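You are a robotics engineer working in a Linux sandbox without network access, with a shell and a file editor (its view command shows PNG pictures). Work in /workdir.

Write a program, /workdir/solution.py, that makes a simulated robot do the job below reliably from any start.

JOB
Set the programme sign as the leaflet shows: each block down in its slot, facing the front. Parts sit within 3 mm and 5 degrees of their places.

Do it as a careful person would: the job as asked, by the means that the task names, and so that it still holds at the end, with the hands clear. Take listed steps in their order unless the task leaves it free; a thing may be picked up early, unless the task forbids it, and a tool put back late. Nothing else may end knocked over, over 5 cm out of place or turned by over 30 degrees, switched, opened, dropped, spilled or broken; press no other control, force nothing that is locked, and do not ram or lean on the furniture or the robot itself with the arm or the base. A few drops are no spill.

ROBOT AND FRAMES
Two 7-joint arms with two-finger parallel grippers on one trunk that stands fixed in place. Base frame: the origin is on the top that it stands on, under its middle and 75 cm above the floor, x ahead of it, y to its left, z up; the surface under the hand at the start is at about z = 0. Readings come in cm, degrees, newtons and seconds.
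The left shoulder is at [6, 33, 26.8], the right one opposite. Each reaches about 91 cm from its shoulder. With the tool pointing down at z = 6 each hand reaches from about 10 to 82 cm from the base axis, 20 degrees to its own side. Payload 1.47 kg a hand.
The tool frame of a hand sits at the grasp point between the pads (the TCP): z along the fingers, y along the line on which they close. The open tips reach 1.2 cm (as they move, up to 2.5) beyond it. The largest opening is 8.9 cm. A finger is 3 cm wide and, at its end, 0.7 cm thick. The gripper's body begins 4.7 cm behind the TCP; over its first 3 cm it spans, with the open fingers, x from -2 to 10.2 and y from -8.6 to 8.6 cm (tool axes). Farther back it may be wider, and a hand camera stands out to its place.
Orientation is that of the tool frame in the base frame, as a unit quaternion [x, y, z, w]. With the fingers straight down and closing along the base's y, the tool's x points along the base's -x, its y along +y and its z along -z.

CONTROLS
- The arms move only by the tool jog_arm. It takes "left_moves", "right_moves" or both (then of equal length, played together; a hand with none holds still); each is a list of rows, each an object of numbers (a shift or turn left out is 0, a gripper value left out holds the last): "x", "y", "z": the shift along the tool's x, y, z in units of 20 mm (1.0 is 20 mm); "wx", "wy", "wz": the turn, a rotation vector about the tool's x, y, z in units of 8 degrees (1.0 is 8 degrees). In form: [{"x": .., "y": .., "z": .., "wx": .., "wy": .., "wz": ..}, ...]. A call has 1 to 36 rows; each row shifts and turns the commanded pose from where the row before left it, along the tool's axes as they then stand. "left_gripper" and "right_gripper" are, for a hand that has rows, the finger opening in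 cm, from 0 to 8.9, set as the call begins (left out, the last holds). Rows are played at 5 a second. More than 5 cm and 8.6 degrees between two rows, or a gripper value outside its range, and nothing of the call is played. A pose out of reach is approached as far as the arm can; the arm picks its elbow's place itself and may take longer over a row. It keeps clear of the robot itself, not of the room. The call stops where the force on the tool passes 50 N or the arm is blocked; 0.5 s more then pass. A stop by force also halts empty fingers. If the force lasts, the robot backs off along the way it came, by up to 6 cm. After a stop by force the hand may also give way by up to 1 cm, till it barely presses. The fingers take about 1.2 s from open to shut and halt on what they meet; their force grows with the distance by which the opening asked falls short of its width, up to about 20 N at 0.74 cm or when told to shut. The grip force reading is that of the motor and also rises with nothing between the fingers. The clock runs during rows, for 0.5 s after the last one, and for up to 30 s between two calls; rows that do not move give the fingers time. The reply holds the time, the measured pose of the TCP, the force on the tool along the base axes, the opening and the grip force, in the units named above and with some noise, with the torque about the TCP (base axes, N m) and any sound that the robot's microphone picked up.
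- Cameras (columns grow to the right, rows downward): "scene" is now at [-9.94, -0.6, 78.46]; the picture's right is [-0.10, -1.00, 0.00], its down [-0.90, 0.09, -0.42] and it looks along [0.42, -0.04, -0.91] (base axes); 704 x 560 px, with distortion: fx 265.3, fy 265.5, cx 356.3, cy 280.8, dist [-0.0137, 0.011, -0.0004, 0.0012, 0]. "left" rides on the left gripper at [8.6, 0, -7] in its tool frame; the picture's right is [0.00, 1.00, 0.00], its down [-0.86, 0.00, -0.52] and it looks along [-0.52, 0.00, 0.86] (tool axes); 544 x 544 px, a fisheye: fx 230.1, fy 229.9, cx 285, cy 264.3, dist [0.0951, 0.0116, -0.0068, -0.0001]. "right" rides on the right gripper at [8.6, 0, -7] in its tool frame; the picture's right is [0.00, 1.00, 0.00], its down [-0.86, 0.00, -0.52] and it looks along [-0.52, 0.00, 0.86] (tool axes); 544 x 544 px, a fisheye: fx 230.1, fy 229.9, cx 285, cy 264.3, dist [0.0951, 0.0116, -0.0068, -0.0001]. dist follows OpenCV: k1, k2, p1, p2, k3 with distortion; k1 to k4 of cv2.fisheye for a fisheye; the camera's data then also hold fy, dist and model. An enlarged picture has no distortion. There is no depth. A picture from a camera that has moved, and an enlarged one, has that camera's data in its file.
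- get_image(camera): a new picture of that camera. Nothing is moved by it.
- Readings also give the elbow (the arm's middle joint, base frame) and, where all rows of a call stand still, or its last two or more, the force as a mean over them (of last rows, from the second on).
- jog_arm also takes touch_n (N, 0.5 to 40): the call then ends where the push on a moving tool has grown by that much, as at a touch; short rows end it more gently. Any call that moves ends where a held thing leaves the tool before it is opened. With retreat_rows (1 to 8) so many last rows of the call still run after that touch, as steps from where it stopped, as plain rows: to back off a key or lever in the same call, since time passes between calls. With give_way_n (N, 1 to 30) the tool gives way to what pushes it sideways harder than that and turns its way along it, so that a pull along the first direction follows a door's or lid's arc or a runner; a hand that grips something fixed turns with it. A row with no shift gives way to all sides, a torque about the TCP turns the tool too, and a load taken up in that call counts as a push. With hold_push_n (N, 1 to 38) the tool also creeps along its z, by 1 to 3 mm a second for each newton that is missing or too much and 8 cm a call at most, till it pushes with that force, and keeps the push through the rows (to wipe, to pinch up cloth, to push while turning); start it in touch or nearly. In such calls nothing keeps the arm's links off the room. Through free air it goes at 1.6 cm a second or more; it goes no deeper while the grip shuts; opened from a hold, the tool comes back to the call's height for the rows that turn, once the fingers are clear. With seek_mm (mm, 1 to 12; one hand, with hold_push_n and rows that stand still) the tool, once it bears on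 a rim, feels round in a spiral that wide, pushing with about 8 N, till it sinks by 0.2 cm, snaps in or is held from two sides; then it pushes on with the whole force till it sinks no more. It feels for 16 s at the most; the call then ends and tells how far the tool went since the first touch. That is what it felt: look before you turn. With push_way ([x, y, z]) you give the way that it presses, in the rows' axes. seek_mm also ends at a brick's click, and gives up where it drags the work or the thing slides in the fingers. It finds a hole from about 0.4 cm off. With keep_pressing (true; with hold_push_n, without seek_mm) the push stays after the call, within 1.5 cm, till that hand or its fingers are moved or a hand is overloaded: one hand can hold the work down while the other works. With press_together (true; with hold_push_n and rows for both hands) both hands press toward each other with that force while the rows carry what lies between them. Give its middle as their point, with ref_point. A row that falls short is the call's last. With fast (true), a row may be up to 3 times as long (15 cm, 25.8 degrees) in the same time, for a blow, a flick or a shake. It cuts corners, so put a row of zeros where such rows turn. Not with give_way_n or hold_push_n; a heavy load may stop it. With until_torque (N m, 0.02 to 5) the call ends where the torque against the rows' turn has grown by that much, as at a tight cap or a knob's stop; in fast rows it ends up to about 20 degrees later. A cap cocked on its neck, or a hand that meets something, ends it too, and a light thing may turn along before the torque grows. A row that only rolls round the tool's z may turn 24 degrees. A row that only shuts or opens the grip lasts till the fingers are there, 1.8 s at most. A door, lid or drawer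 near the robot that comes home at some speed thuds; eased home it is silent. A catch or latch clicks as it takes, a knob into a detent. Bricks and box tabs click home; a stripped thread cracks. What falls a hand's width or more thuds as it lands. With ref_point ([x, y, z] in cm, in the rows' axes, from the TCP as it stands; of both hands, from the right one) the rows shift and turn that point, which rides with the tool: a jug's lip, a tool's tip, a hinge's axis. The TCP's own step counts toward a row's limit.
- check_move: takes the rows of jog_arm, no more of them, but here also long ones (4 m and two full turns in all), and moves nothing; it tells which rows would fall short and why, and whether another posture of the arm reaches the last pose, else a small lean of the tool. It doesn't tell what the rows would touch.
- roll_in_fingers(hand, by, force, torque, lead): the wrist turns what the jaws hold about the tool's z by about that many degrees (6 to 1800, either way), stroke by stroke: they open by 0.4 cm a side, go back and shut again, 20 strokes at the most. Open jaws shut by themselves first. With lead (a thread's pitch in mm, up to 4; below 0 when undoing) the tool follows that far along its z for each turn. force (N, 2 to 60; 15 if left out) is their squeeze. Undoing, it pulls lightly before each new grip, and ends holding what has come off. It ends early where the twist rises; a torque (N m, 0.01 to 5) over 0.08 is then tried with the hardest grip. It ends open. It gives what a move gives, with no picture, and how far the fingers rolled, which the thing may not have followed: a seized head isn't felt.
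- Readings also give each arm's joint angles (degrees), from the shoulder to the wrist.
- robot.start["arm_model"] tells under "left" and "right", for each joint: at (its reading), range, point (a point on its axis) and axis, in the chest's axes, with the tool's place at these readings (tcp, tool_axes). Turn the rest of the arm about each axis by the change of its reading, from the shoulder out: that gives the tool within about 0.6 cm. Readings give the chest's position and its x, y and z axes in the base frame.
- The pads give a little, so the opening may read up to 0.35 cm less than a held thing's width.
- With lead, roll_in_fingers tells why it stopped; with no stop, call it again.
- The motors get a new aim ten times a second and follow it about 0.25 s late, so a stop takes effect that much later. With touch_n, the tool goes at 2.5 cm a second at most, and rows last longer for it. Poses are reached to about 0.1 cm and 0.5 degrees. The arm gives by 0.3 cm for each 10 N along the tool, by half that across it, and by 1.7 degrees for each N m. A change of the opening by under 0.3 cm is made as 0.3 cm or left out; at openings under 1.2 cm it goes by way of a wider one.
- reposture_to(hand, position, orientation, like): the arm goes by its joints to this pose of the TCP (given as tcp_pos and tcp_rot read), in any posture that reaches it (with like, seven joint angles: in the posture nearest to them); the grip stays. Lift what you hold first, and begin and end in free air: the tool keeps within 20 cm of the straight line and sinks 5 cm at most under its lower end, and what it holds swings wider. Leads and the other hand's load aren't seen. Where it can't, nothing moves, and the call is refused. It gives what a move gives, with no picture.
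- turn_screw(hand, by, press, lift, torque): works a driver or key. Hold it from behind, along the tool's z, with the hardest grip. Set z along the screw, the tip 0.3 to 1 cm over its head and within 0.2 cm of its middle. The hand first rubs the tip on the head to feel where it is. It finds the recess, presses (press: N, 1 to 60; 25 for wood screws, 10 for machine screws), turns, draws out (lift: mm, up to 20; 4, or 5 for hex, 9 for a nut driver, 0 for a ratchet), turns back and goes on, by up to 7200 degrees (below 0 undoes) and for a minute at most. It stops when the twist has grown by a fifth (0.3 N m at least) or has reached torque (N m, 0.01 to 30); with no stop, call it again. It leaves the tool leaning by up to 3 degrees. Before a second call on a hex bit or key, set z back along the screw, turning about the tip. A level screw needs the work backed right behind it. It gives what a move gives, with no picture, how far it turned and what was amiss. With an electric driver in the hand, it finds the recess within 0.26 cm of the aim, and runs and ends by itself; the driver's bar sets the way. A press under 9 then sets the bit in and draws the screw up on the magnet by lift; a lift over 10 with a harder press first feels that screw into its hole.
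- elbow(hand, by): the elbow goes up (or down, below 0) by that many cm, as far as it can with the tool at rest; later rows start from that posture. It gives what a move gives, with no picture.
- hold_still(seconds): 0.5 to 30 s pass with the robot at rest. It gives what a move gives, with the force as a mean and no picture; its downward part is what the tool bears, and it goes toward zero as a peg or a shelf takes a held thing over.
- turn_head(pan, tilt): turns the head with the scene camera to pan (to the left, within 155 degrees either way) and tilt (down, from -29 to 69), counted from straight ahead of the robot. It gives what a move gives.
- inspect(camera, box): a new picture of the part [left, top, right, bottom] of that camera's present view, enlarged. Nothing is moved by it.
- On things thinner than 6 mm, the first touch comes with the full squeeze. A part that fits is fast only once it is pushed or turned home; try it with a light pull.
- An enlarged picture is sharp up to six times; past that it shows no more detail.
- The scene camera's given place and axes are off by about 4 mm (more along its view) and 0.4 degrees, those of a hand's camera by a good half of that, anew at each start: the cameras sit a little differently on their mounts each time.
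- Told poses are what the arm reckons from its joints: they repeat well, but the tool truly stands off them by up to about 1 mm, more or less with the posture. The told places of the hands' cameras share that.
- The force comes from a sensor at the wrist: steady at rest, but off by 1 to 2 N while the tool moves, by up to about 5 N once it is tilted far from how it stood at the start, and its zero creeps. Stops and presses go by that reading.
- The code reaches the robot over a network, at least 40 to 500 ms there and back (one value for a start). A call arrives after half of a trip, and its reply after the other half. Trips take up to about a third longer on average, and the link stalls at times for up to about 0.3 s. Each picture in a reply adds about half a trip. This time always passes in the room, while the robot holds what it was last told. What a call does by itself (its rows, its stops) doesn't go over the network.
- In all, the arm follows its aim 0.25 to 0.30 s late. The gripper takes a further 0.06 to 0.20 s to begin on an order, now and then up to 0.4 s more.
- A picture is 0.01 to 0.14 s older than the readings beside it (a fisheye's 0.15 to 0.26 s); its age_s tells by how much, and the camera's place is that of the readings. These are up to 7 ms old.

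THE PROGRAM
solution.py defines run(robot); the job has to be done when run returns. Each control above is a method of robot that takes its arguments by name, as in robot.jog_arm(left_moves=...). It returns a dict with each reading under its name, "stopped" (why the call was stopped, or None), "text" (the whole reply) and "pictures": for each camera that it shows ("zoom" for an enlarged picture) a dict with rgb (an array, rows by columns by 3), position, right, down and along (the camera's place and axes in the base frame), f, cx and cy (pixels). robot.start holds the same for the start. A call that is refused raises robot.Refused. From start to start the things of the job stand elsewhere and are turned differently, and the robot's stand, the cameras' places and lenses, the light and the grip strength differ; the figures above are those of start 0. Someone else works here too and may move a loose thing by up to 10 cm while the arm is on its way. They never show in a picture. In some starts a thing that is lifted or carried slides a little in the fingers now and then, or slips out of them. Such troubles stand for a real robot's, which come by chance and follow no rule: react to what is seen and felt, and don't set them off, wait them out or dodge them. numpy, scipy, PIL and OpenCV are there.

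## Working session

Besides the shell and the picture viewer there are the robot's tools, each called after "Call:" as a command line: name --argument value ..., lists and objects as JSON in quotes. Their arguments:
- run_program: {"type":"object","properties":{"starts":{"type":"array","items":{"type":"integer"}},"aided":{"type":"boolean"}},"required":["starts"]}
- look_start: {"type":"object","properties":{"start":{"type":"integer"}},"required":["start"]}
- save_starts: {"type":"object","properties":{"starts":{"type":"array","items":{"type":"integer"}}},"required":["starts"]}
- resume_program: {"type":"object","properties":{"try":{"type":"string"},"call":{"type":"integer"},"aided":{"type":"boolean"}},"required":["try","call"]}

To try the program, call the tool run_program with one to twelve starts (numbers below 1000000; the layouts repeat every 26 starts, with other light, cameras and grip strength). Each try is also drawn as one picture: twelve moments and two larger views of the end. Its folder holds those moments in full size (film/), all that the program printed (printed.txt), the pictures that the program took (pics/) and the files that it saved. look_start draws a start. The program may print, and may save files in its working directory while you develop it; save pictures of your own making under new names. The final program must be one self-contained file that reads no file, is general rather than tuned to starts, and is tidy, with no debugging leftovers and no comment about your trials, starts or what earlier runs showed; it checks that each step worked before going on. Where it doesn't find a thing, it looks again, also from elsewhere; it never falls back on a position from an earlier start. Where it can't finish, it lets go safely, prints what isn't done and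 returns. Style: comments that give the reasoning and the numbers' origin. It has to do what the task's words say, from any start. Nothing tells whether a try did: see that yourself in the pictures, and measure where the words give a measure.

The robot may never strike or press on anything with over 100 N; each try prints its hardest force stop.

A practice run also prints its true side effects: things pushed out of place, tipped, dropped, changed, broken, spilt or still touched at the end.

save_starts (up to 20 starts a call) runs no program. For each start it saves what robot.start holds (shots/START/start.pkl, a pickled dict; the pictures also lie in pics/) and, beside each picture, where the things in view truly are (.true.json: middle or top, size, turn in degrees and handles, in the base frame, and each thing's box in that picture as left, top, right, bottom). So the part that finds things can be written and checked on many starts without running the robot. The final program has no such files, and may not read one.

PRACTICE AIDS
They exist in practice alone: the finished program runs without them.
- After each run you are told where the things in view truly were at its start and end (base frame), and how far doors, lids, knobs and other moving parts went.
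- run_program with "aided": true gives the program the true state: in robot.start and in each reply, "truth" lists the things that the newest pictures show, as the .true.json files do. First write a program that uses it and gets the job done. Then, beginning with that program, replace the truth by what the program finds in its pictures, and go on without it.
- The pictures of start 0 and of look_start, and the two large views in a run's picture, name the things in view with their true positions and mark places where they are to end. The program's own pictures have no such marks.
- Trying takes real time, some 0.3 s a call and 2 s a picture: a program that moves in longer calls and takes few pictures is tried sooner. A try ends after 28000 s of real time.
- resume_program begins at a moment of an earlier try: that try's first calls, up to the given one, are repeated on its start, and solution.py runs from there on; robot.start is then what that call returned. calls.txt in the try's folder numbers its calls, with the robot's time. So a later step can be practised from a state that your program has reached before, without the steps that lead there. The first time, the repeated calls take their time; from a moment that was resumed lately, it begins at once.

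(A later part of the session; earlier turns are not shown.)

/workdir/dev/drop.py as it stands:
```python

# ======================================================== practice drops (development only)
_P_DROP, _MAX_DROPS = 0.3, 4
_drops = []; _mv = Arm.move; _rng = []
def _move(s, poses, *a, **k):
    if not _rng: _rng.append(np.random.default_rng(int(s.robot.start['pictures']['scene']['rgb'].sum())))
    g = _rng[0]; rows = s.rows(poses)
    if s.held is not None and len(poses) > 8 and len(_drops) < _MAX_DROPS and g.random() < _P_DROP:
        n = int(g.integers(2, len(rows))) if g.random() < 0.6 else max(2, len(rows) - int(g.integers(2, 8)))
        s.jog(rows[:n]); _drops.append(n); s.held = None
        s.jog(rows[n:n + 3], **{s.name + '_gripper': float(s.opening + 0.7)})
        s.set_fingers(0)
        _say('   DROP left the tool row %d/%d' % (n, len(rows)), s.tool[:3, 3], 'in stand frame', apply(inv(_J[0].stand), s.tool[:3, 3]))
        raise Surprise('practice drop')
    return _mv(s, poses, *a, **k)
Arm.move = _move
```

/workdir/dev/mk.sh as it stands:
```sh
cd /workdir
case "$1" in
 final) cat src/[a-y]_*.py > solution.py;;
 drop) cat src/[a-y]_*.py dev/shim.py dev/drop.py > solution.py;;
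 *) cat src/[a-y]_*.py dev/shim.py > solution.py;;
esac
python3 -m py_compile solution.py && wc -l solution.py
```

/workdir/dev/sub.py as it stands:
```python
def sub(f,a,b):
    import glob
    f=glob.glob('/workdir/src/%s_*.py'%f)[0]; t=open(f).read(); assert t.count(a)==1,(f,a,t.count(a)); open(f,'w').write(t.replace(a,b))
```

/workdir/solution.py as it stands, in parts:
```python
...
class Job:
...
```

```bash
cd /workdir; export OMP_NUM_THREADS=1; cd dev; python3 - <<'E'
from sub import sub
sub('b','count, labels, stats, _ = cv2','_, labels, stats, _ = cv2')
sub('e','''    job, idle = Job(robot), 0
''','''    job, idle = Job(robot), 0
    troubles = (Surprise, robot.Refused, np.linalg.LinAlgError)     # a fit can fail outright on a poor picture
''')
sub('e','except (Surprise, robot.Refused) as trouble:','except troubles as trouble:')
sub('e','contextlib.suppress(Surprise, robot.Refused)','contextlib.suppress(*troubles)')
sub('e','''SURVEYS = 40
''','''SURVEYS = 40        # looks at the whole table: two would do, and each surprise costs one more
''')
sub('e','''            # The slot leaves 0.6 mm a side, less than the arm's own error: mostly the block lands on the rim.
            # Its rounded edge may guide it in. Only failing that does it feel round, which in the slot tugs the stand.
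''','''            # The slot leaves 0.6 mm a side, less than the arm's own error, so the block may land on the rim.
            # A push may ease it over the rounded edge. Only then feel round: inside the slot that tugs the stand.
''')
E
cd ..; sh dev/mk.sh final; cp solution.py runs/025.py; awk 'length>120{print FILENAME":"FNR": "length}' src/*.py; grep -n -i "start \|trial\|earlier\|debug\|practice\|open(\|pickle\|truth" solution.py | cut -c1-170; tail -32 solution.py
```

```text
1546 solution.py
134:        start = apply(back, eye)
135:        way = apply(back, points) - start + 1e-9
841:        """Goes to the entry pose with the elbow up, whatever it drifted to in earlier moves."""
1068:            # One view gives no height: what seems to be inside the stand is in truth on top of it.
1245:                    way = self.carrying(arm, goal @ grip if start is None else start, goal @ grip, inv(grip), relief)
    def open_slots(self):
        """The slots still worth a try, the lower step first: blocks on the upper one are in the hand's way."""
        return sorted(slot for slot in self.tiles if slot not in self.filled and self.tries[slot] < PICKS)


def run(robot):
    job, idle = Job(robot), 0
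    troubles = (Surprise, robot.Refused, np.linalg.LinAlgError)     # a fit can fail outright on a poor picture
    for _ in range(SURVEYS):
        try:
            job.free_hands()
            job.survey()
            if not job.open_slots() or idle > 1:
                break
            steps = 0
            while job.step():
                steps += 1
            idle = 0 if steps else idle + 1
            job.failed.clear()      # with all else done there is more room, and they are worth another try
        except troubles as trouble:
            print('Looking again:', trouble)
    else:
        with contextlib.suppress(*troubles):
            job.free_hands()
            for arm in job.arms:
                arm.park()
    missing = ['%s step, slot %d' % (('lower', 'upper')[step], column + 1)
               for step, column in sorted(set(job.tiles) - job.filled)]
    if not job.tiles:
        print('Not done: the leaflet could not be read.')
    else:
        print('Not done: ' + '; '.join(missing) if missing else 'The sign is set.')
```

Call:
run_program --starts '[1040,1119,1198,1277,1356,1435,1514,1593,1672]' --aided false

```text
start 1040: the program ran to its end; ended at 858 s after 536 calls; force stops 0; side effects: none; picture: runs/025_start1040/film.png
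truly, at the start (base frame, cm): stepped sign stand middle [25.0, -6.1, 3.4], turned 142.0 degrees; letter t block middle [23.0, 17.8, 3.2], turned -81.0 degrees; letter a block middle [23.2, -35.9, 3.2], turned -90.0 degrees; letter l block middle [28.1, 33.3, 3.2], turned -81.0 degrees; letter k block middle [21.2, 29.2, 3.2], turned -81.0 degrees; letter s block middle [36.9, 25.8, 3.2], turned -81.0 degrees; number nine block middle [30.7, -44.6, 3.2], turned -90.0 degrees; colon block middle [23.2, -41.7, 3.2], turned -90.0 degrees; number three block middle [30.8, -27.2, 3.2], turned -90.0 degrees; number zero block middle [38.2, -36.0, 3.2], turned -90.0 degrees; letter t block middle [37.8, 20.1, 3.2], turned -81.0 degrees; letter e block middle [29.0, 27.5, 3.2], turned -81.0 degrees; letter a block middle [23.3, -30.1, 3.2], turned -90.0 degrees; number one block middle [38.3, -30.2, 3.2], turned -90.0 degrees; number one block middle [38.2, -41.8, 3.2], turned -90.0 degrees; colon block middle [30.9, 16.1, 3.2], turned -81.0 degrees
truly, at the end (base frame, cm): stepped sign stand middle [25.0, -6.2, 3.4], turned 142.0 degrees; letter t block middle [33.9, -17.2, 7.9], turned 142.0 degrees; letter a block middle [31.5, -15.3, 7.9], turned 142.0 degrees; letter l block middle [29.1, -13.4, 7.9], turned 142.0 degrees; letter k block middle [26.7, -11.5, 7.9], turned 142.0 degrees; letter s block middle [24.3, -9.7, 7.9], turned 142.0 degrees; number nine block middle [19.5, -5.9, 7.9], turned 142.0 degrees; colon block middle [17.1, -4.0, 7.9], turned 142.0 degrees; number three block middle [14.7, -2.1, 7.9], turned 142.0 degrees; number zero block middle [16.0, 4.5, 3.9], turned 142.0 degrees; letter t block middle [37.6, -12.4, 3.9], turned 142.0 degrees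; letter e block middle [35.2, -10.5, 3.9], turned 142.0 degrees; letter a block middle [32.8, -8.7, 3.9], turned 142.0 degrees; number one block middle [25.6, -3.0, 3.9], turned 142.0 degrees; number one block middle [23.2, -1.1, 3.9], turned 141.0 degrees; colon block middle [20.7, 0.7, 3.9], turned 142.0 degrees
The sign is set.

start 1119: the program ran to its end; ended at 1319 s after 706 calls; force stops 0; side effects: none; picture: runs/025_start1119/film.png
truly, at the start (base frame, cm): stepped sign stand middle [23.5, 0.6, 3.4], turned -99.0 degrees; letter t block middle [20.9, 25.1, 3.2], turned -90.0 degrees; letter a block middle [20.2, -30.2, 3.2], turned -88.0 degrees; letter l block middle [28.3, 39.6, 3.2], turned -90.0 degrees; letter k block middle [20.9, 36.7, 3.2], turned -90.0 degrees; letter s block middle [35.9, 31.0, 3.2], turned -90.0 degrees; number nine block middle [28.0, -38.7, 3.2], turned -88.0 degrees; colon block middle [20.4, -36.0, 3.2], turned -88.0 degrees; number three block middle [27.4, -21.3, 3.2], turned -88.0 degrees; number zero block middle [35.2, -29.7, 3.2], turned -88.0 degrees; letter t block middle [35.9, 25.2, 3.2], turned -90.0 degrees; letter e block middle [28.4, 33.8, 3.2], turned -90.0 degrees; letter a block middle [20.0, -24.4, 3.2], turned -88.0 degrees; number one block middle [35.0, -23.9, 3.2], turned -88.0 degrees; number one block middle [35.4, -35.5, 3.2], turned -88.0 degrees; colon block middle [28.4, 22.2, 3.2], turned -90.0 degrees
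truly, at the end (base frame, cm): stepped sign stand middle [23.4, 0.6, 3.4], turned -100.0 degrees; letter t block middle [23.1, 14.7, 3.9], turned -100.0 degrees; letter a block middle [28.4, 10.6, 7.9], turned -100.0 degrees; letter l block middle [27.9, 7.6, 7.9], turned -100.0 degrees; letter k block middle [27.4, 4.6, 7.9], turned -100.0 degrees; letter s block middle [26.8, 1.6, 7.9], turned -100.0 degrees; number nine block middle [25.8, -4.4, 7.9], turned -100.0 degrees; colon block middle [19.4, -6.4, 3.9], turned -100.0 degrees; number three block middle [24.8, -10.4, 7.9], turned -100.0 degrees; number zero block middle [18.3, -12.4, 3.9], turned -100.0 degrees; letter t block middle [29.0, 13.6, 7.9], turned -100.0 degrees; letter e block middle [22.5, 11.6, 3.9], turned -100.0 degrees; letter a block middle [22.0, 8.7, 3.9], turned -100.0 degrees; number one block middle [20.4, -0.4, 3.9], turned -99.0 degrees; number one block middle [19.9, -3.4, 3.9], turned -100.0 degrees; colon block middle [25.3, -7.4, 7.9], turned -100.0 degrees
Looking again: the right hand did not get through (None)
Looking again: the block slipped out of the fingers
The sign is set.

start 1198: the program ran to its end; ended at 679 s after 476 calls; force stops 0; side effects: none; picture: runs/025_start1198/film.png
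truly, at the start (base frame, cm): stepped sign stand middle [26.5, 0.9, 3.4], turned -93.0 degrees; letter t block middle [22.0, 25.4, 3.2], turned -90.0 degrees; letter a block middle [22.3, -30.2, 3.2], turned -91.0 degrees; letter l block middle [29.5, 39.9, 3.2], turned -90.0 degrees; letter k block middle [22.0, 37.0, 3.2], turned -90.0 degrees; letter s block middle [37.0, 31.2, 3.2], turned -90.0 degrees; number nine block middle [29.6, -39.1, 3.2], turned -91.0 degrees; colon block middle [22.1, -36.0, 3.2], turned -91.0 degrees; number three block middle [30.0, -21.7, 3.2], turned -91.0 degrees; number zero block middle [37.3, -30.6, 3.2], turned -91.0 degrees; letter t block middle [37.0, 25.4, 3.2], turned -90.0 degrees; letter e block middle [29.5, 34.1, 3.2], turned -90.0 degrees; letter a block middle [22.4, -24.4, 3.2], turned -91.0 degrees; number one block middle [37.4, -24.8, 3.2], turned -91.0 degrees; number one block middle [37.1, -36.3, 3.2], turned -91.0 degrees; colon block middle [29.5, 22.5, 3.2], turned -90.0 degrees
truly, at the end (base frame, cm): stepped sign stand middle [26.5, 0.9, 3.4], turned -93.0 degrees; letter t block middle [24.4, 14.7, 3.9], turned -92.0 degrees; letter a block middle [30.2, 11.4, 7.9], turned -93.0 degrees; letter l block middle [30.1, 8.3, 7.9], turned -93.0 degrees; letter k block middle [30.0, 5.3, 7.9], turned -92.0 degrees; letter s block middle [29.8, 2.3, 7.9], turned -93.0 degrees; number nine block middle [29.6, -3.9, 7.9], turned -93.0 degrees; colon block middle [23.4, -6.7, 3.9], turned -93.0 degrees; number three block middle [29.3, -10.0, 7.9], turned -93.0 degrees; number zero block middle [23.1, -12.8, 3.9], turned -92.0 degrees; letter t block middle [30.3, 14.4, 7.9], turned -93.0 degrees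; letter e block middle [24.2, 11.6, 3.9], turned -93.0 degrees; letter a block middle [24.1, 8.6, 3.9], turned -93.0 degrees; number one block middle [23.7, -0.5, 3.9], turned -93.0 degrees; number one block middle [23.5, -3.6, 3.9], turned -92.0 degrees; colon block middle [29.4, -6.9, 7.9], turned -93.0 degrees
The sign is set.

start 1277: the program ran to its end; ended at 865 s after 502 calls; force stops 0; side effects: none; picture: runs/025_start1277/film.png
truly, at the start (base frame, cm): stepped sign stand middle [29.4, -9.9, 3.4], turned -84.0 degrees; letter t block middle [23.3, 14.6, 3.2], turned -90.0 degrees; letter a block middle [20.5, -41.1, 3.2], turned -90.0 degrees; letter l block middle [30.8, 29.1, 3.2], turned -90.0 degrees; letter k block middle [23.3, 26.2, 3.2], turned -90.0 degrees; letter s block middle [38.3, 20.4, 3.2], turned -90.0 degrees; number nine block middle [28.0, -49.8, 3.2], turned -90.0 degrees; colon block middle [20.5, -46.9, 3.2], turned -90.0 degrees; number three block middle [28.0, -32.4, 3.2], turned -90.0 degrees; number zero block middle [35.5, -41.1, 3.2], turned -90.0 degrees; letter t block middle [38.3, 14.6, 3.2], turned -90.0 degrees; letter e block middle [30.8, 23.3, 3.2], turned -90.0 degrees; letter a block middle [20.5, -35.3, 3.2], turned -90.0 degrees; number one block middle [35.5, -35.3, 3.2], turned -90.0 degrees; number one block middle [35.5, -46.9, 3.2], turned -90.0 degrees; colon block middle [30.8, 11.7, 3.2], turned -90.0 degrees
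truly, at the end (base frame, cm): stepped sign stand middle [29.4, -9.9, 3.4], turned -84.0 degrees; letter t block middle [25.0, 3.5, 3.9], turned -84.0 degrees; letter a block middle [31.4, 1.1, 7.9], turned -83.0 degrees; letter l block middle [31.7, -1.9, 7.9], turned -84.0 degrees; letter k block middle [32.0, -5.0, 7.9], turned -84.0 degrees; letter s block middle [32.3, -8.0, 7.9], turned -84.0 degrees; number nine block middle [33.1, -14.0, 7.9], turned -83.0 degrees; colon block middle [33.4, -17.0, 7.9], turned -84.0 degrees; number three block middle [33.7, -20.1, 7.9], turned -84.0 degrees; number zero block middle [27.8, -20.8, 3.9], turned -84.0 degrees; letter t block middle [31.0, 4.1, 7.9], turned -83.0 degrees; letter e block middle [25.4, 0.4, 3.9], turned -84.0 degrees; letter a block middle [25.7, -2.5, 3.9], turned -84.0 degrees; number one block middle [26.8, -11.6, 3.9], turned -84.0 degrees; number one block middle [27.1, -14.7, 3.9], turned -83.0 degrees; colon block middle [27.4, -17.7, 3.9], turned -84.0 degrees
The sign is set.

start 1356: the program ran to its end; ended at 792 s after 511 calls; force stops 0; side effects: none; picture: runs/025_start1356/film.png
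truly, at the start (base frame, cm): stepped sign stand middle [24.6, -4.7, 3.4], turned -76.0 degrees; letter t block middle [21.8, 20.7, 3.2], turned -90.0 degrees; letter a block middle [22.0, -36.2, 3.2], turned -90.0 degrees; letter l block middle [29.3, 35.2, 3.2], turned -90.0 degrees; letter k block middle [21.8, 32.3, 3.2], turned -90.0 degrees; letter s block middle [36.8, 26.4, 3.2], turned -90.0 degrees; number nine block middle [27.6, -45.5, 3.2], turned -91.0 degrees; colon block middle [22.0, -42.0, 3.2], turned -90.0 degrees; number three block middle [29.5, -27.5, 3.2], turned -90.0 degrees; number zero block middle [37.0, -36.2, 3.2], turned -90.0 degrees; letter t block middle [36.8, 20.6, 3.2], turned -90.0 degrees; letter e block middle [29.3, 29.4, 3.2], turned -90.0 degrees; letter a block middle [22.0, -30.4, 3.2], turned -90.0 degrees; number one block middle [37.0, -30.4, 3.2], turned -90.0 degrees; number one block middle [37.0, -42.0, 3.2], turned -90.0 degrees; colon block middle [29.3, 17.8, 3.2], turned -90.0 degrees
truly, at the end (base frame, cm): stepped sign stand middle [24.5, -4.8, 3.4], turned -75.0 degrees; letter t block middle [18.3, 7.7, 3.9], turned -75.0 degrees; letter a block middle [24.9, 6.3, 7.9], turned -75.0 degrees; letter l block middle [25.7, 3.4, 7.9], turned -75.0 degrees; letter k block middle [26.4, 0.4, 7.9], turned -76.0 degrees; letter s block middle [27.2, -2.6, 7.9], turned -75.0 degrees; number nine block middle [28.7, -8.4, 7.9], turned -76.0 degrees; colon block middle [23.7, -12.9, 3.9], turned -75.0 degrees; number three block middle [30.3, -14.3, 7.9], turned -76.0 degrees; number zero block middle [25.3, -18.8, 3.9], turned -75.0 degrees; letter t block middle [24.1, 9.2, 7.9], turned -76.0 degrees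; letter e block middle [19.1, 4.8, 3.9], turned -76.0 degrees; letter a block middle [19.8, 1.9, 3.9], turned -76.0 degrees; number one block middle [22.2, -7.0, 3.9], turned -75.0 degrees; number one block middle [23.0, -9.9, 3.9], turned -75.0 degrees; colon block middle [29.5, -11.4, 7.9], turned -75.0 degrees
Looking again: there is no place to set the block down
The sign is set.

start 1435: the program ran to its end; ended at 942 s after 584 calls; force stops 0; side effects: none; picture: runs/025_start1435/film.png
truly, at the start (base frame, cm): stepped sign stand middle [26.8, -4.2, 3.4], turned 54.0 degrees; letter t block middle [22.0, 20.4, 3.2], turned -90.0 degrees; letter a block middle [19.9, -34.3, 3.2], turned -95.0 degrees; letter l block middle [29.5, 34.9, 3.2], turned -90.0 degrees; letter k block middle [22.0, 32.0, 3.2], turned -90.0 degrees; letter s block middle [37.0, 26.2, 3.2], turned -90.0 degrees; number nine block middle [26.7, -43.6, 3.2], turned -95.0 degrees; colon block middle [19.4, -40.1, 3.2], turned -95.0 degrees; number three block middle [28.1, -26.2, 3.2], turned -95.0 degrees; number zero block middle [34.9, -35.5, 3.2], turned -95.0 degrees; letter t block middle [37.0, 20.4, 3.2], turned -90.0 degrees; letter e block middle [29.5, 29.1, 3.2], turned -90.0 degrees; letter a block middle [20.4, -28.5, 3.2], turned -95.0 degrees; number one block middle [35.3, -29.7, 3.2], turned -95.0 degrees; number one block middle [34.4, -41.3, 3.2], turned -95.0 degrees; colon block middle [29.5, 17.5, 3.2], turned -90.0 degrees
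truly, at the end (base frame, cm): stepped sign stand middle [26.8, -4.2, 3.4], turned 54.0 degrees; letter t block middle [20.9, -16.9, 3.9], turned 54.0 degrees; letter a block middle [17.9, -10.9, 7.9], turned 54.0 degrees; letter l block middle [19.7, -8.4, 7.9], turned 54.0 degrees; letter k block middle [21.5, -6.0, 7.9], turned 54.0 degrees; letter s block middle [23.3, -3.5, 7.9], turned 53.0 degrees; number nine block middle [26.9, 1.4, 7.9], turned 54.0 degrees; colon block middle [28.8, 3.8, 7.9], turned 54.0 degrees; number three block middle [30.5, 6.3, 7.9], turned 54.0 degrees; number zero block middle [37.2, 5.2, 3.9], turned 54.0 degrees; letter t block middle [16.1, -13.3, 7.9], turned 53.0 degrees; letter e block middle [22.7, -14.4, 3.9], turned 54.0 degrees; letter a block middle [24.5, -12.0, 3.9], turned 53.0 degrees; number one block middle [29.9, -4.6, 3.9], turned 54.0 degrees; number one block middle [31.7, -2.2, 3.9], turned 54.0 degrees; colon block middle [33.6, 0.3, 3.9], turned 54.0 degrees
Looking again: the block slipped out of the fingers
The sign is set.

start 1514: the program ran to its end; ended at 865 s after 490 calls; force stops 0; side effects: none; picture: runs/025_start1514/film.png
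truly, at the start (base frame, cm): stepped sign stand middle [24.2, -0.3, 3.4], turned 58.0 degrees; letter t block middle [20.0, 23.9, 3.2], turned -90.0 degrees; letter a block middle [19.3, -31.0, 3.2], turned -90.0 degrees; letter l block middle [27.4, 38.5, 3.2], turned -90.0 degrees; letter k block middle [19.9, 35.5, 3.2], turned -90.0 degrees; letter s block middle [35.0, 29.8, 3.2], turned -90.0 degrees; number nine block middle [26.8, -39.6, 3.2], turned -90.0 degrees; colon block middle [19.3, -36.8, 3.2], turned -90.0 degrees; number three block middle [26.7, -22.2, 3.2], turned -90.0 degrees; number zero block middle [34.3, -30.9, 3.2], turned -90.0 degrees; letter t block middle [35.0, 24.0, 3.2], turned -90.0 degrees; letter e block middle [27.4, 32.7, 3.2], turned -90.0 degrees; letter a block middle [19.2, -25.2, 3.2], turned -90.0 degrees; number one block middle [34.2, -25.1, 3.2], turned -90.0 degrees; number one block middle [34.3, -36.7, 3.2], turned -90.0 degrees; colon block middle [27.5, 21.1, 3.2], turned -90.0 degrees
truly, at the end (base frame, cm): stepped sign stand middle [24.2, -0.4, 3.4], turned 58.0 degrees; letter t block middle [19.3, -13.5, 3.9], turned 58.0 degrees; letter a block middle [15.8, -7.7, 7.9], turned 57.0 degrees; letter l block middle [17.4, -5.2, 7.9], turned 58.0 degrees; letter k block middle [19.0, -2.6, 7.9], turned 57.0 degrees; letter s block middle [20.7, 0.1, 7.9], turned 58.0 degrees; number nine block middle [23.9, 5.2, 7.9], turned 58.0 degrees; colon block middle [25.5, 7.8, 7.9], turned 59.0 degrees; number three block middle [27.1, 10.4, 7.9], turned 58.0 degrees; number zero block middle [33.8, 9.8, 3.9], turned 58.0 degrees; letter t block middle [14.2, -10.3, 7.9], turned 58.0 degrees; letter e block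 middle [20.9, -10.9, 3.9], turned 58.0 degrees; letter a block middle [22.5, -8.3, 3.9], turned 58.0 degrees; number one block middle [27.3, -0.6, 3.9], turned 58.0 degrees; number one block middle [29.0, 2.0, 3.9], turned 58.0 degrees; colon block middle [30.6, 4.7, 3.9], turned 57.0 degrees
The sign is set.

start 1593: the program ran to its end; ended at 919 s after 639 calls; force stops 0; side effects: none; picture: runs/025_start1593/film.png
truly, at the start (base frame, cm): stepped sign stand middle [20.9, 9.4, 3.4], turned -90.0 degrees; letter t block middle [17.8, 34.0, 3.2], turned -89.0 degrees; letter a block middle [16.0, -20.6, 3.2], turned -90.0 degrees; letter l block middle [25.1, 48.6, 3.2], turned -89.0 degrees; letter k block middle [17.7, 45.6, 3.2], turned -89.0 degrees; letter s block middle [32.7, 39.9, 3.2], turned -89.0 degrees; number nine block middle [23.5, -29.2, 3.2], turned -90.0 degrees; colon block middle [16.0, -26.4, 3.2], turned -90.0 degrees; number three block middle [23.4, -11.8, 3.2], turned -90.0 degrees; number zero block middle [31.0, -20.5, 3.2], turned -90.0 degrees; letter t block middle [32.8, 34.1, 3.2], turned -89.0 degrees; letter e block middle [25.2, 42.8, 3.2], turned -89.0 degrees; letter a block middle [16.0, -14.8, 3.2], turned -90.0 degrees; number one block middle [31.0, -14.7, 3.2], turned -90.0 degrees; number one block middle [31.0, -26.3, 3.2], turned -90.0 degrees; colon block middle [25.3, 31.2, 3.2], turned -89.0 degrees
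truly, at the end (base frame, cm): stepped sign stand middle [20.9, 9.4, 3.4], turned -90.0 degrees; letter t block middle [18.0, 23.1, 3.9], turned -90.0 degrees; letter a block middle [24.0, 20.1, 7.9], turned -90.0 degrees; letter l block middle [24.0, 17.0, 7.9], turned -89.0 degrees; letter k block middle [24.0, 13.9, 7.9], turned -90.0 degrees; letter s block middle [24.1, 10.9, 7.9], turned -89.0 degrees; number nine block middle [24.1, 4.8, 7.9], turned -90.0 degrees; colon block middle [18.1, 1.7, 3.9], turned -90.0 degrees; number three block middle [24.1, -1.3, 7.9], turned -90.0 degrees; number zero block middle [18.2, -4.3, 3.9], turned -89.0 degrees; letter t block middle [24.0, 23.2, 7.9], turned -90.0 degrees; letter e block middle [18.0, 20.0, 3.9], turned -90.0 degrees; letter a block middle [18.0, 17.0, 3.9], turned -90.0 degrees; number one block middle [18.1, 7.8, 3.9], turned -90.0 degrees; number one block middle [18.1, 4.8, 3.9], turned -90.0 degrees; colon block middle [24.1, 1.8, 7.9], turned -90.0 degrees
The sign is set.

start 1672: the program ran to its end; ended at 858 s after 509 calls; force stops 0; side effects: none; picture: runs/025_start1672/film.png
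truly, at the start (base frame, cm): stepped sign stand middle [26.1, 2.8, 3.4], turned -39.0 degrees; letter t block middle [22.0, 25.4, 3.2], turned -90.0 degrees; letter a block middle [19.2, -29.0, 3.2], turned -95.0 degrees; letter l block middle [29.5, 39.9, 3.2], turned -90.0 degrees; letter k block middle [22.0, 37.0, 3.2], turned -90.0 degrees; letter s block middle [37.0, 31.2, 3.2], turned -90.0 degrees; number nine block middle [25.9, -38.4, 3.2], turned -95.0 degrees; colon block middle [18.7, -34.8, 3.2], turned -95.0 degrees; number three block middle [27.5, -21.0, 3.2], turned -95.0 degrees; number zero block middle [34.2, -30.4, 3.2], turned -95.0 degrees; letter t block middle [37.0, 25.4, 3.2], turned -90.0 degrees; letter e block middle [29.5, 34.1, 3.2], turned -90.0 degrees; letter a block middle [19.7, -23.2, 3.2], turned -95.0 degrees; number one block middle [34.7, -24.6, 3.2], turned -95.0 degrees; number one block middle [33.6, -36.2, 3.2], turned -95.0 degrees; colon block middle [29.5, 22.5, 3.2], turned -90.0 degrees
truly, at the end (base frame, cm): stepped sign stand middle [26.1, 2.8, 3.4], turned -39.0 degrees; letter t block middle [13.7, 9.3, 3.9], turned -39.0 degrees; letter a block middle [19.8, 12.0, 7.9], turned -39.0 degrees; letter l block middle [22.2, 10.1, 7.9], turned -39.0 degrees; letter k block middle [24.5, 8.2, 7.9], turned -39.0 degrees; letter s block middle [26.9, 6.2, 7.9], turned -39.0 degrees; number nine block middle [31.6, 2.3, 7.9], turned -39.0 degrees; colon block middle [34.0, 0.4, 7.9], turned -40.0 degrees; number three block middle [36.3, -1.5, 7.9], turned -40.0 degrees; number zero block middle [32.5, -6.1, 3.9], turned -39.0 degrees; letter t block middle [17.5, 14.0, 7.9], turned -40.0 degrees; letter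 e block middle [16.0, 7.4, 3.9], turned -39.0 degrees; letter a block middle [18.4, 5.5, 3.9], turned -39.0 degrees; number one block middle [25.5, -0.3, 3.9], turned -40.0 degrees; number one block middle [27.8, -2.2, 3.9], turned -40.0 degrees; colon block middle [30.2, -4.2, 3.9], turned -39.0 degrees
Looking again: the stand is not seen well enough
The sign is set.
```

View /workdir/runs/025_start1119/film.png

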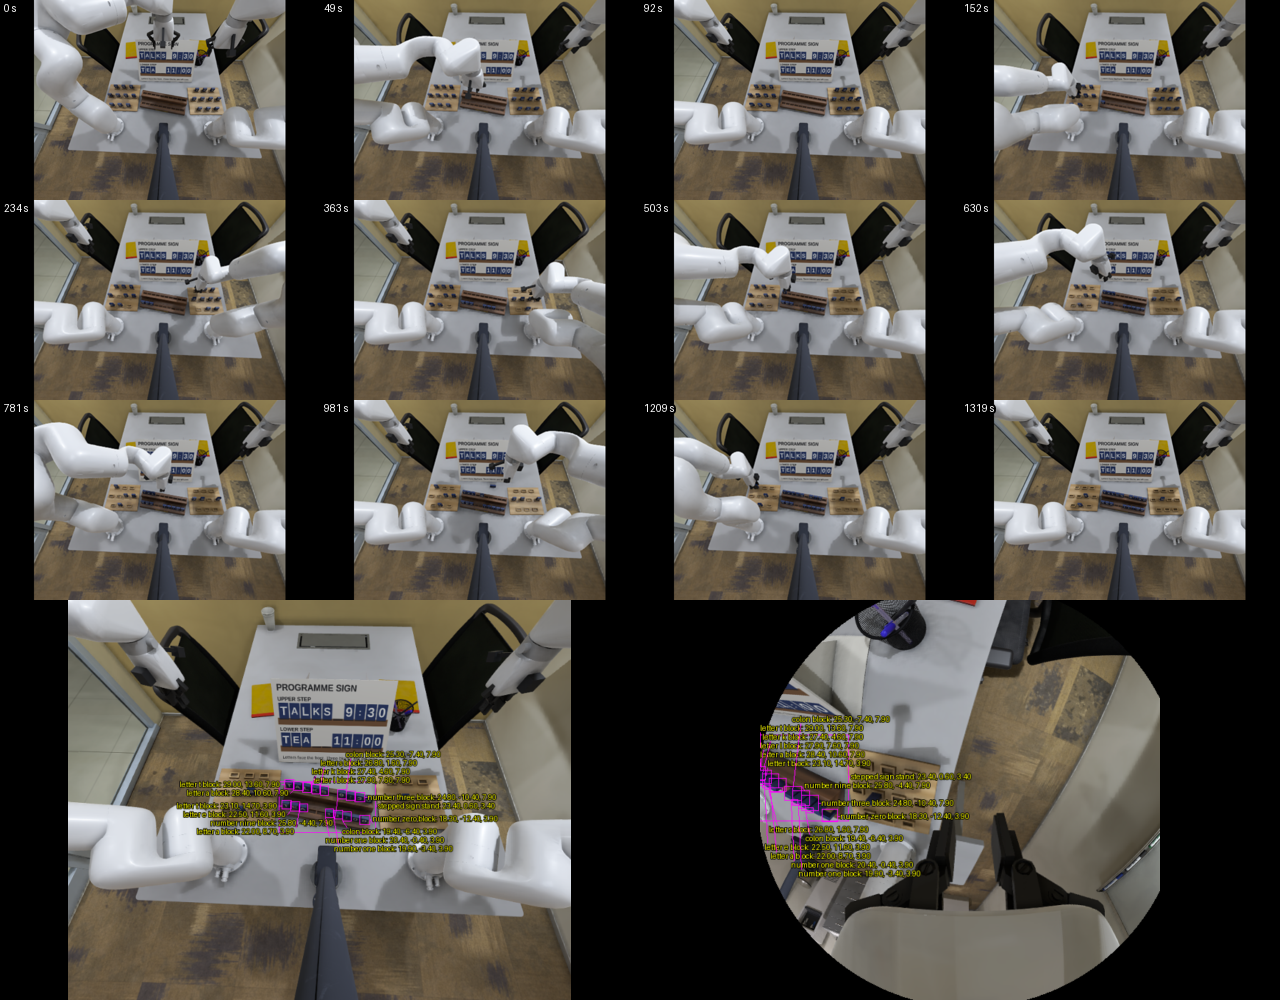

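```bash
cd /workdir; export OMP_NUM_THREADS=1; cat > dev/chk.py <<'E'
# stdin: one line per try: start, stand x y yaw, then x y of the 15 listed blocks (order t a l k s 9 : 3 0 t e a 1 1 :)
import sys,numpy as np
W={(0,c):ch for c,ch in enumerate('TEA  11:00') if ch!=' '}; W.update({(1,c):ch for c,ch in enumerate('TALKS 9:30') if ch!=' '})
for l in sys.stdin:
    v=np.array(l.split(),float); s,x,y,a=v[:4]; P=v[4:].reshape(-1,2)-(x,y); a=np.radians(a); L=P@np.array([[np.cos(a),-np.sin(a)],[np.sin(a),np.cos(a)]])
    e=[];used=set()
    for ch,p in zip('TALKS9:30TEA11:',L):
        d,k=min((np.hypot(p[0]-(k[1]-4.5)*3.05,p[1]-(-2.77,3.21)[k[0]]),k) for k in W if W[k]==ch); e.append(d); used.add(k)
    print(int(s),'slots',len(used),'max off %.2f'%max(e))
E
python3 dev/chk.py <<'E'
1040 25.0 -6.2 142 33.9 -17.2 31.5 -15.3 29.1 -13.4 26.7 -11.5 24.3 -9.7 19.5 -5.9 17.1 -4.0 14.7 -2.1 16.0 4.5 37.6 -12.4 35.2 -10.5 32.8 -8.7 25.6 -3.0 23.2 -1.1 20.7 0.7
1119 23.4 0.6 -100 23.1 14.7 28.4 10.6 27.9 7.6 27.4 4.6 26.8 1.6 25.8 -4.4 19.4 -6.4 24.8 -10.4 18.3 -12.4 29.0 13.6 22.5 11.6 22.0 8.7 20.4 -0.4 19.9 -3.4 25.3 -7.4
1198 26.5 0.9 -93 24.4 14.7 30.2 11.4 30.1 8.3 30.0 5.3 29.8 2.3 29.6 -3.9 23.4 -6.7 29.3 -10.0 23.1 -12.8 30.3 14.4 24.2 11.6 24.1 8.6 23.7 -0.5 23.5 -3.6 29.4 -6.9
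1277 29.4 -9.9 -84 25.0 3.5 31.4 1.1 31.7 -1.9 32.0 -5.0 32.3 -8.0 33.1 -14.0 33.4 -17.0 33.7 -20.1 27.8 -20.8 31.0 4.1 25.4 0.4 25.7 -2.5 26.8 -11.6 27.1 -14.7 27.4 -17.7
1356 24.5 -4.8 -75 18.3 7.7 24.9 6.3 25.7 3.4 26.4 0.4 27.2 -2.6 28.7 -8.4 23.7 -12.9 30.3 -14.3 25.3 -18.8 24.1 9.2 19.1 4.8 19.8 1.9 22.2 -7.0 23.0 -9.9 29.5 -11.4
1435 26.8 -4.2 54 20.9 -16.9 17.9 -10.9 19.7 -8.4 21.5 -6.0 23.3 -3.5 26.9 1.4 28.8 3.8 30.5 6.3 37.2 5.2 16.1 -13.3 22.7 -14.4 24.5 -12.0 29.9 -4.6 31.7 -2.2 33.6 0.3
1514 24.2 -0.4 58 19.3 -13.5 15.8 -7.7 17.4 -5.2 19.0 -2.6 20.7 0.1 23.9 5.2 25.5 7.8 27.1 10.4 33.8 9.8 14.2 -10.3 20.9 -10.9 22.5 -8.3 27.3 -0.6 29.0 2.0 30.6 4.7
1593 20.9 9.4 -90 18.0 23.1 24.0 20.1 24.0 17.0 24.0 13.9 24.1 10.9 24.1 4.8 18.1 1.7 24.1 -1.3 18.2 -4.3 24.0 23.2 18.0 20.0 18.0 17.0 18.1 7.8 18.1 4.8 24.1 1.8
1672 26.1 2.8 -39 13.7 9.3 19.8 12.0 22.2 10.1 24.5 8.2 26.9 6.2 31.6 2.3 34.0 0.4 36.3 -1.5 32.5 -6.1 17.5 14.0 16.0 7.4 18.4 5.5 25.5 -0.3 27.8 -2.2 30.2 -4.2
E
ls runs/025_start1119/film; grep -n turn_head runs/025_*/calls.txt
```

```text
1040 slots 15 max off 0.14
1119 slots 15 max off 0.12
1198 slots 15 max off 0.17
1277 slots 15 max off 0.21
1356 slots 15 max off 0.10
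1435 slots 15 max off 0.13
1514 slots 15 max off 0.10
1593 slots 15 max off 0.15
1672 slots 15 max off 0.16
00_0s.png
01_49s.png
02_92s.png
03_152s.png
04_234s.png
05_363s.png
06_503s.png
07_630s.png
08_781s.png
09_981s.png
10_1209s.png
11_1319s.png
```

```bash
cd /workdir; export OMP_NUM_THREADS=1; ls runs/025_start1119/pics | tail -8; tail -6 runs/025_start1119/calls.txt; head -c 600 runs/025_start1119/pics/$(ls runs/025_start1119/pics | grep json | tail -1); echo; for s in 1356 1593 1672; do echo $s $(awk '{print $4}' runs/025_start$s/calls.txt | sort | uniq -c | tr '\n' ' '); done
```

```text
764_scene.json
764_scene.png
765_zoom.json
765_zoom.png
766_zoom.json
766_zoom.png
767_zoom.json
767_zoom.png
701 1312.1 s jog_arm
702 1315.9 s reposture_to
703 1316.2 s get_image
704 1317.0 s inspect
705 1317.8 s inspect
706 1318.4 s inspect
{"position": [-9.84, 0.26, 78.52], "right": [0.041, -0.9992, 0.0], "down": [-0.9031, -0.037, -0.4278], "along": [0.4274, 0.0175, -0.9039], "f": 1925.1, "cx": -343.6, "cy": 330.9, "age_s": 0.028}
1356 88 check_move 29 get_image 63 inspect 290 jog_arm 41 reposture_to
1593 111 check_move 37 get_image 76 inspect 334 jog_arm 81 reposture_to
1672 83 check_move 34 get_image 60 inspect 285 jog_arm 47 reposture_to
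```

```bash
cd /workdir; export OMP_NUM_THREADS=1; cat > dev/ends.py <<'E'
import sys,glob,cv2,numpy as np
ims=[]
for d in sorted(glob.glob(f'runs/{sys.argv[1]}_start*')):
    P=sorted(glob.glob(d+'/pics/*.png'),key=lambda p:int(p.split('/')[-1].split('_')[0]))
    i=max(k for k,p in enumerate(P) if 'scene' in p); im=cv2.resize(cv2.imread(P[i+1]),(520,414),interpolation=cv2.INTER_AREA)
    im=np.uint8(255*(im/255)**0.7); cv2.putText(im,d.split('start')[1],(5,22),0,.8,(0,0,255),2); ims.append(im)
while len(ims)%3: ims.append(0*ims[0])
cv2.imwrite('dev/a.png',np.vstack([np.hstack(ims[i:i+3]) for i in range(0,len(ims),3)]))
E
python3 dev/ends.py 025
```

```text
(no output)
```

View /workdir/dev/a.png

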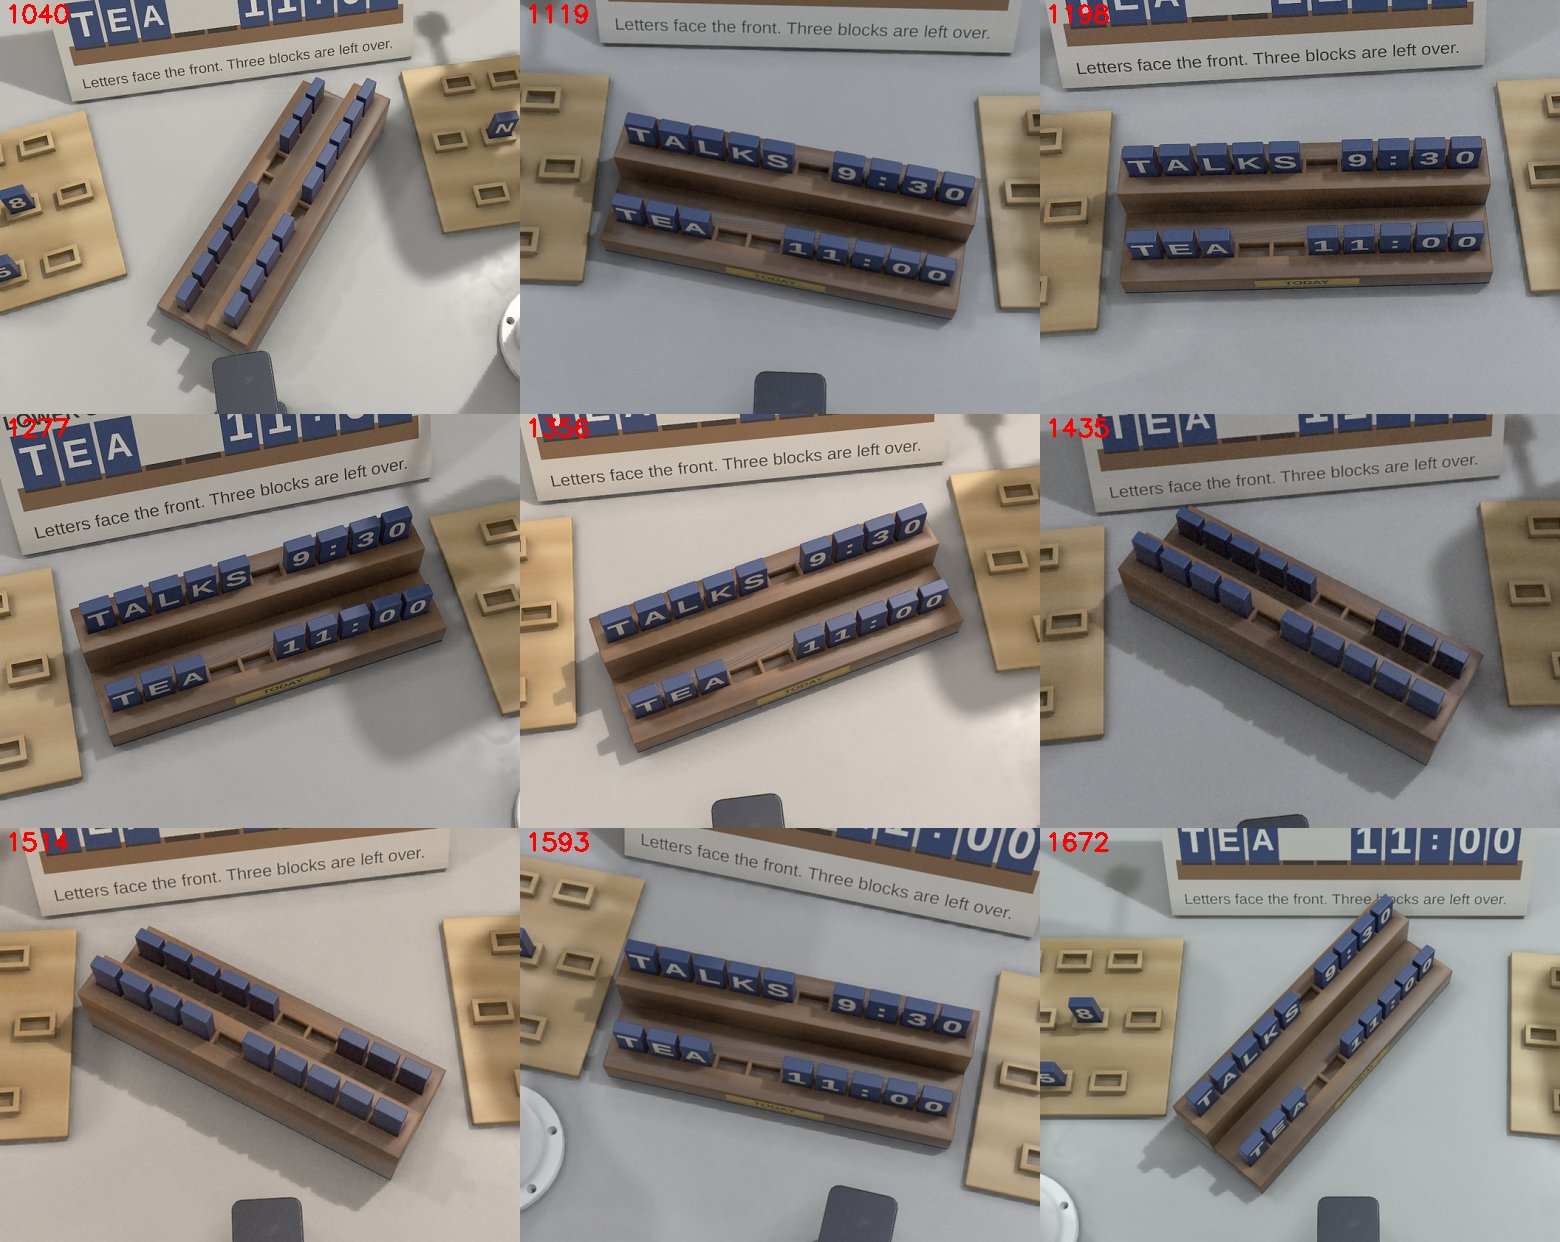

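```bash
cd /workdir; sh dev/mk.sh; cp solution.py runs/026.py
```

```text
1627 solution.py
```

Call:
run_program --starts '[1119,1356,1593,1672]' --aided true

```text
start 1119: the program ran to its end; ended at 1098 s after 609 calls; force stops 0; side effects: none; picture: runs/026_start1119/film.png
truly, at the start (base frame, cm): stepped sign stand middle [23.5, 0.6, 3.4], turned -99.0 degrees; letter t block middle [20.9, 25.1, 3.2], turned -90.0 degrees; letter a block middle [20.2, -30.2, 3.2], turned -88.0 degrees; letter l block middle [28.3, 39.6, 3.2], turned -90.0 degrees; letter k block middle [20.9, 36.7, 3.2], turned -90.0 degrees; letter s block middle [35.9, 31.0, 3.2], turned -90.0 degrees; number nine block middle [28.0, -38.7, 3.2], turned -88.0 degrees; colon block middle [20.4, -36.0, 3.2], turned -88.0 degrees; number three block middle [27.4, -21.3, 3.2], turned -88.0 degrees; number zero block middle [35.2, -29.7, 3.2], turned -88.0 degrees; letter t block middle [35.9, 25.2, 3.2], turned -90.0 degrees; letter e block middle [28.4, 33.8, 3.2], turned -90.0 degrees; letter a block middle [20.0, -24.4, 3.2], turned -88.0 degrees; number one block middle [35.0, -23.9, 3.2], turned -88.0 degrees; number one block middle [35.4, -35.5, 3.2], turned -88.0 degrees; colon block middle [28.4, 22.2, 3.2], turned -90.0 degrees
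truly, at the end (base frame, cm): stepped sign stand middle [23.5, 0.6, 3.4], turned -100.0 degrees; letter t block middle [23.0, 14.6, 3.9], turned -99.0 degrees; letter a block middle [28.5, 10.6, 7.9], turned -100.0 degrees; letter l block middle [28.0, 7.6, 7.9], turned -100.0 degrees; letter k block middle [27.5, 4.6, 7.9], turned -100.0 degrees; letter s block middle [27.0, 1.6, 7.9], turned -100.0 degrees; number nine block middle [26.0, -4.4, 7.9], turned -100.0 degrees; colon block middle [19.6, -6.5, 3.9], turned -99.0 degrees; number three block middle [24.9, -10.4, 7.9], turned -100.0 degrees; number zero block middle [18.5, -12.4, 3.9], turned -99.0 degrees; letter t block middle [29.0, 13.7, 7.9], turned -99.0 degrees; letter e block middle [22.6, 11.6, 3.9], turned -99.0 degrees; letter a block middle [22.1, 8.6, 3.9], turned -100.0 degrees; number one block middle [20.6, -0.4, 3.9], turned -100.0 degrees; number one block middle [20.1, -3.4, 3.9], turned -99.0 degrees; colon block middle [25.5, -7.4, 7.9], turned -100.0 degrees
Looking again: the right hand did not get through (None)
The sign is set.

start 1356: the program ran to its end; ended at 764 s after 492 calls; force stops 0; side effects: none; picture: runs/026_start1356/film.png
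truly, at the start (base frame, cm): stepped sign stand middle [24.6, -4.7, 3.4], turned -76.0 degrees; letter t block middle [21.8, 20.7, 3.2], turned -90.0 degrees; letter a block middle [22.0, -36.2, 3.2], turned -90.0 degrees; letter l block middle [29.3, 35.2, 3.2], turned -90.0 degrees; letter k block middle [21.8, 32.3, 3.2], turned -90.0 degrees; letter s block middle [36.8, 26.4, 3.2], turned -90.0 degrees; number nine block middle [27.6, -45.5, 3.2], turned -91.0 degrees; colon block middle [22.0, -42.0, 3.2], turned -90.0 degrees; number three block middle [29.5, -27.5, 3.2], turned -90.0 degrees; number zero block middle [37.0, -36.2, 3.2], turned -90.0 degrees; letter t block middle [36.8, 20.6, 3.2], turned -90.0 degrees; letter e block middle [29.3, 29.4, 3.2], turned -90.0 degrees; letter a block middle [22.0, -30.4, 3.2], turned -90.0 degrees; number one block middle [37.0, -30.4, 3.2], turned -90.0 degrees; number one block middle [37.0, -42.0, 3.2], turned -90.0 degrees; colon block middle [29.3, 17.8, 3.2], turned -90.0 degrees
truly, at the end (base frame, cm): stepped sign stand middle [24.5, -4.7, 3.4], turned -76.0 degrees; letter t block middle [18.5, 7.9, 3.9], turned -76.0 degrees; letter a block middle [25.0, 6.4, 7.9], turned -76.0 degrees; letter l block middle [25.7, 3.5, 7.9], turned -76.0 degrees; letter k block middle [26.5, 0.5, 7.9], turned -77.0 degrees; letter s block middle [27.2, -2.4, 7.9], turned -76.0 degrees; number nine block middle [28.7, -8.3, 7.9], turned -76.0 degrees; colon block middle [23.6, -12.7, 3.9], turned -76.0 degrees; number three block middle [30.2, -14.3, 7.9], turned -76.0 degrees; number zero block middle [25.1, -18.7, 3.9], turned -76.0 degrees; letter t block middle [24.2, 9.4, 7.9], turned -76.0 degrees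; letter e block middle [19.2, 4.9, 3.9], turned -77.0 degrees; letter a block middle [19.9, 2.0, 3.9], turned -76.0 degrees; number one block middle [22.2, -6.9, 3.9], turned -76.0 degrees; number one block middle [22.9, -9.8, 3.9], turned -76.0 degrees; colon block middle [29.5, -11.3, 7.9], turned -76.0 degrees
The sign is set.

start 1593: the program ran to its end; ended at 748 s after 534 calls; force stops 0; side effects: none; picture: runs/026_start1593/film.png
truly, at the start (base frame, cm): stepped sign stand middle [20.9, 9.4, 3.4], turned -90.0 degrees; letter t block middle [17.8, 34.0, 3.2], turned -89.0 degrees; letter a block middle [16.0, -20.6, 3.2], turned -90.0 degrees; letter l block middle [25.1, 48.6, 3.2], turned -89.0 degrees; letter k block middle [17.7, 45.6, 3.2], turned -89.0 degrees; letter s block middle [32.7, 39.9, 3.2], turned -89.0 degrees; number nine block middle [23.5, -29.2, 3.2], turned -90.0 degrees; colon block middle [16.0, -26.4, 3.2], turned -90.0 degrees; number three block middle [23.4, -11.8, 3.2], turned -90.0 degrees; number zero block middle [31.0, -20.5, 3.2], turned -90.0 degrees; letter t block middle [32.8, 34.1, 3.2], turned -89.0 degrees; letter e block middle [25.2, 42.8, 3.2], turned -89.0 degrees; letter a block middle [16.0, -14.8, 3.2], turned -90.0 degrees; number one block middle [31.0, -14.7, 3.2], turned -90.0 degrees; number one block middle [31.0, -26.3, 3.2], turned -90.0 degrees; colon block middle [25.3, 31.2, 3.2], turned -89.0 degrees
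truly, at the end (base frame, cm): stepped sign stand middle [20.9, 9.4, 3.4], turned -90.0 degrees; letter t block middle [17.9, 23.1, 3.9], turned -89.0 degrees; letter a block middle [24.0, 20.1, 7.9], turned -90.0 degrees; letter l block middle [24.0, 17.1, 7.9], turned -89.0 degrees; letter k block middle [24.0, 13.9, 7.9], turned -89.0 degrees; letter s block middle [24.0, 11.0, 7.9], turned -89.0 degrees; number nine block middle [24.1, 4.8, 7.9], turned -90.0 degrees; colon block middle [18.2, 1.7, 3.9], turned -90.0 degrees; number three block middle [24.1, -1.3, 7.9], turned -90.0 degrees; number zero block middle [18.2, -4.4, 3.9], turned -90.0 degrees; letter t block middle [24.0, 23.1, 7.9], turned -90.0 degrees; letter e block middle [17.9, 20.1, 3.9], turned -89.0 degrees; letter a block middle [18.0, 17.0, 3.9], turned -90.0 degrees; number one block middle [18.1, 7.8, 3.9], turned -90.0 degrees; number one block middle [18.1, 4.8, 3.9], turned -89.0 degrees; colon block middle [24.1, 1.8, 7.9], turned -90.0 degrees
The sign is set.

start 1672: the program ran to its end; ended at 830 s after 476 calls; force stops 0; side effects: none; picture: runs/026_start1672/film.png
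truly, at the start (base frame, cm): stepped sign stand middle [26.1, 2.8, 3.4], turned -39.0 degrees; letter t block middle [22.0, 25.4, 3.2], turned -90.0 degrees; letter a block middle [19.2, -29.0, 3.2], turned -95.0 degrees; letter l block middle [29.5, 39.9, 3.2], turned -90.0 degrees; letter k block middle [22.0, 37.0, 3.2], turned -90.0 degrees; letter s block middle [37.0, 31.2, 3.2], turned -90.0 degrees; number nine block middle [25.9, -38.4, 3.2], turned -95.0 degrees; colon block middle [18.7, -34.8, 3.2], turned -95.0 degrees; number three block middle [27.5, -21.0, 3.2], turned -95.0 degrees; number zero block middle [34.2, -30.4, 3.2], turned -95.0 degrees; letter t block middle [37.0, 25.4, 3.2], turned -90.0 degrees; letter e block middle [29.5, 34.1, 3.2], turned -90.0 degrees; letter a block middle [19.7, -23.2, 3.2], turned -95.0 degrees; number one block middle [34.7, -24.6, 3.2], turned -95.0 degrees; number one block middle [33.6, -36.2, 3.2], turned -95.0 degrees; colon block middle [29.5, 22.5, 3.2], turned -90.0 degrees
truly, at the end (base frame, cm): stepped sign stand middle [26.1, 2.8, 3.4], turned -39.0 degrees; letter t block middle [13.7, 9.3, 3.9], turned -40.0 degrees; letter a block middle [19.8, 12.1, 7.9], turned -39.0 degrees; letter l block middle [22.2, 10.1, 7.9], turned -39.0 degrees; letter k block middle [24.6, 8.1, 7.9], turned -39.0 degrees; letter s block middle [26.9, 6.2, 7.9], turned -39.0 degrees; number nine block middle [31.6, 2.4, 7.9], turned -39.0 degrees; colon block middle [34.0, 0.4, 7.9], turned -39.0 degrees; number three block middle [36.3, -1.5, 7.9], turned -40.0 degrees; number zero block middle [32.6, -6.2, 3.9], turned -39.0 degrees; letter t block middle [17.5, 13.9, 7.9], turned -40.0 degrees; letter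 e block middle [16.0, 7.3, 3.9], turned -39.0 degrees; letter a block middle [18.4, 5.4, 3.9], turned -39.0 degrees; number one block middle [25.5, -0.4, 3.9], turned -39.0 degrees; number one block middle [27.8, -2.3, 3.9], turned -40.0 degrees; colon block middle [30.2, -4.3, 3.9], turned -39.0 degrees
The sign is set.
```

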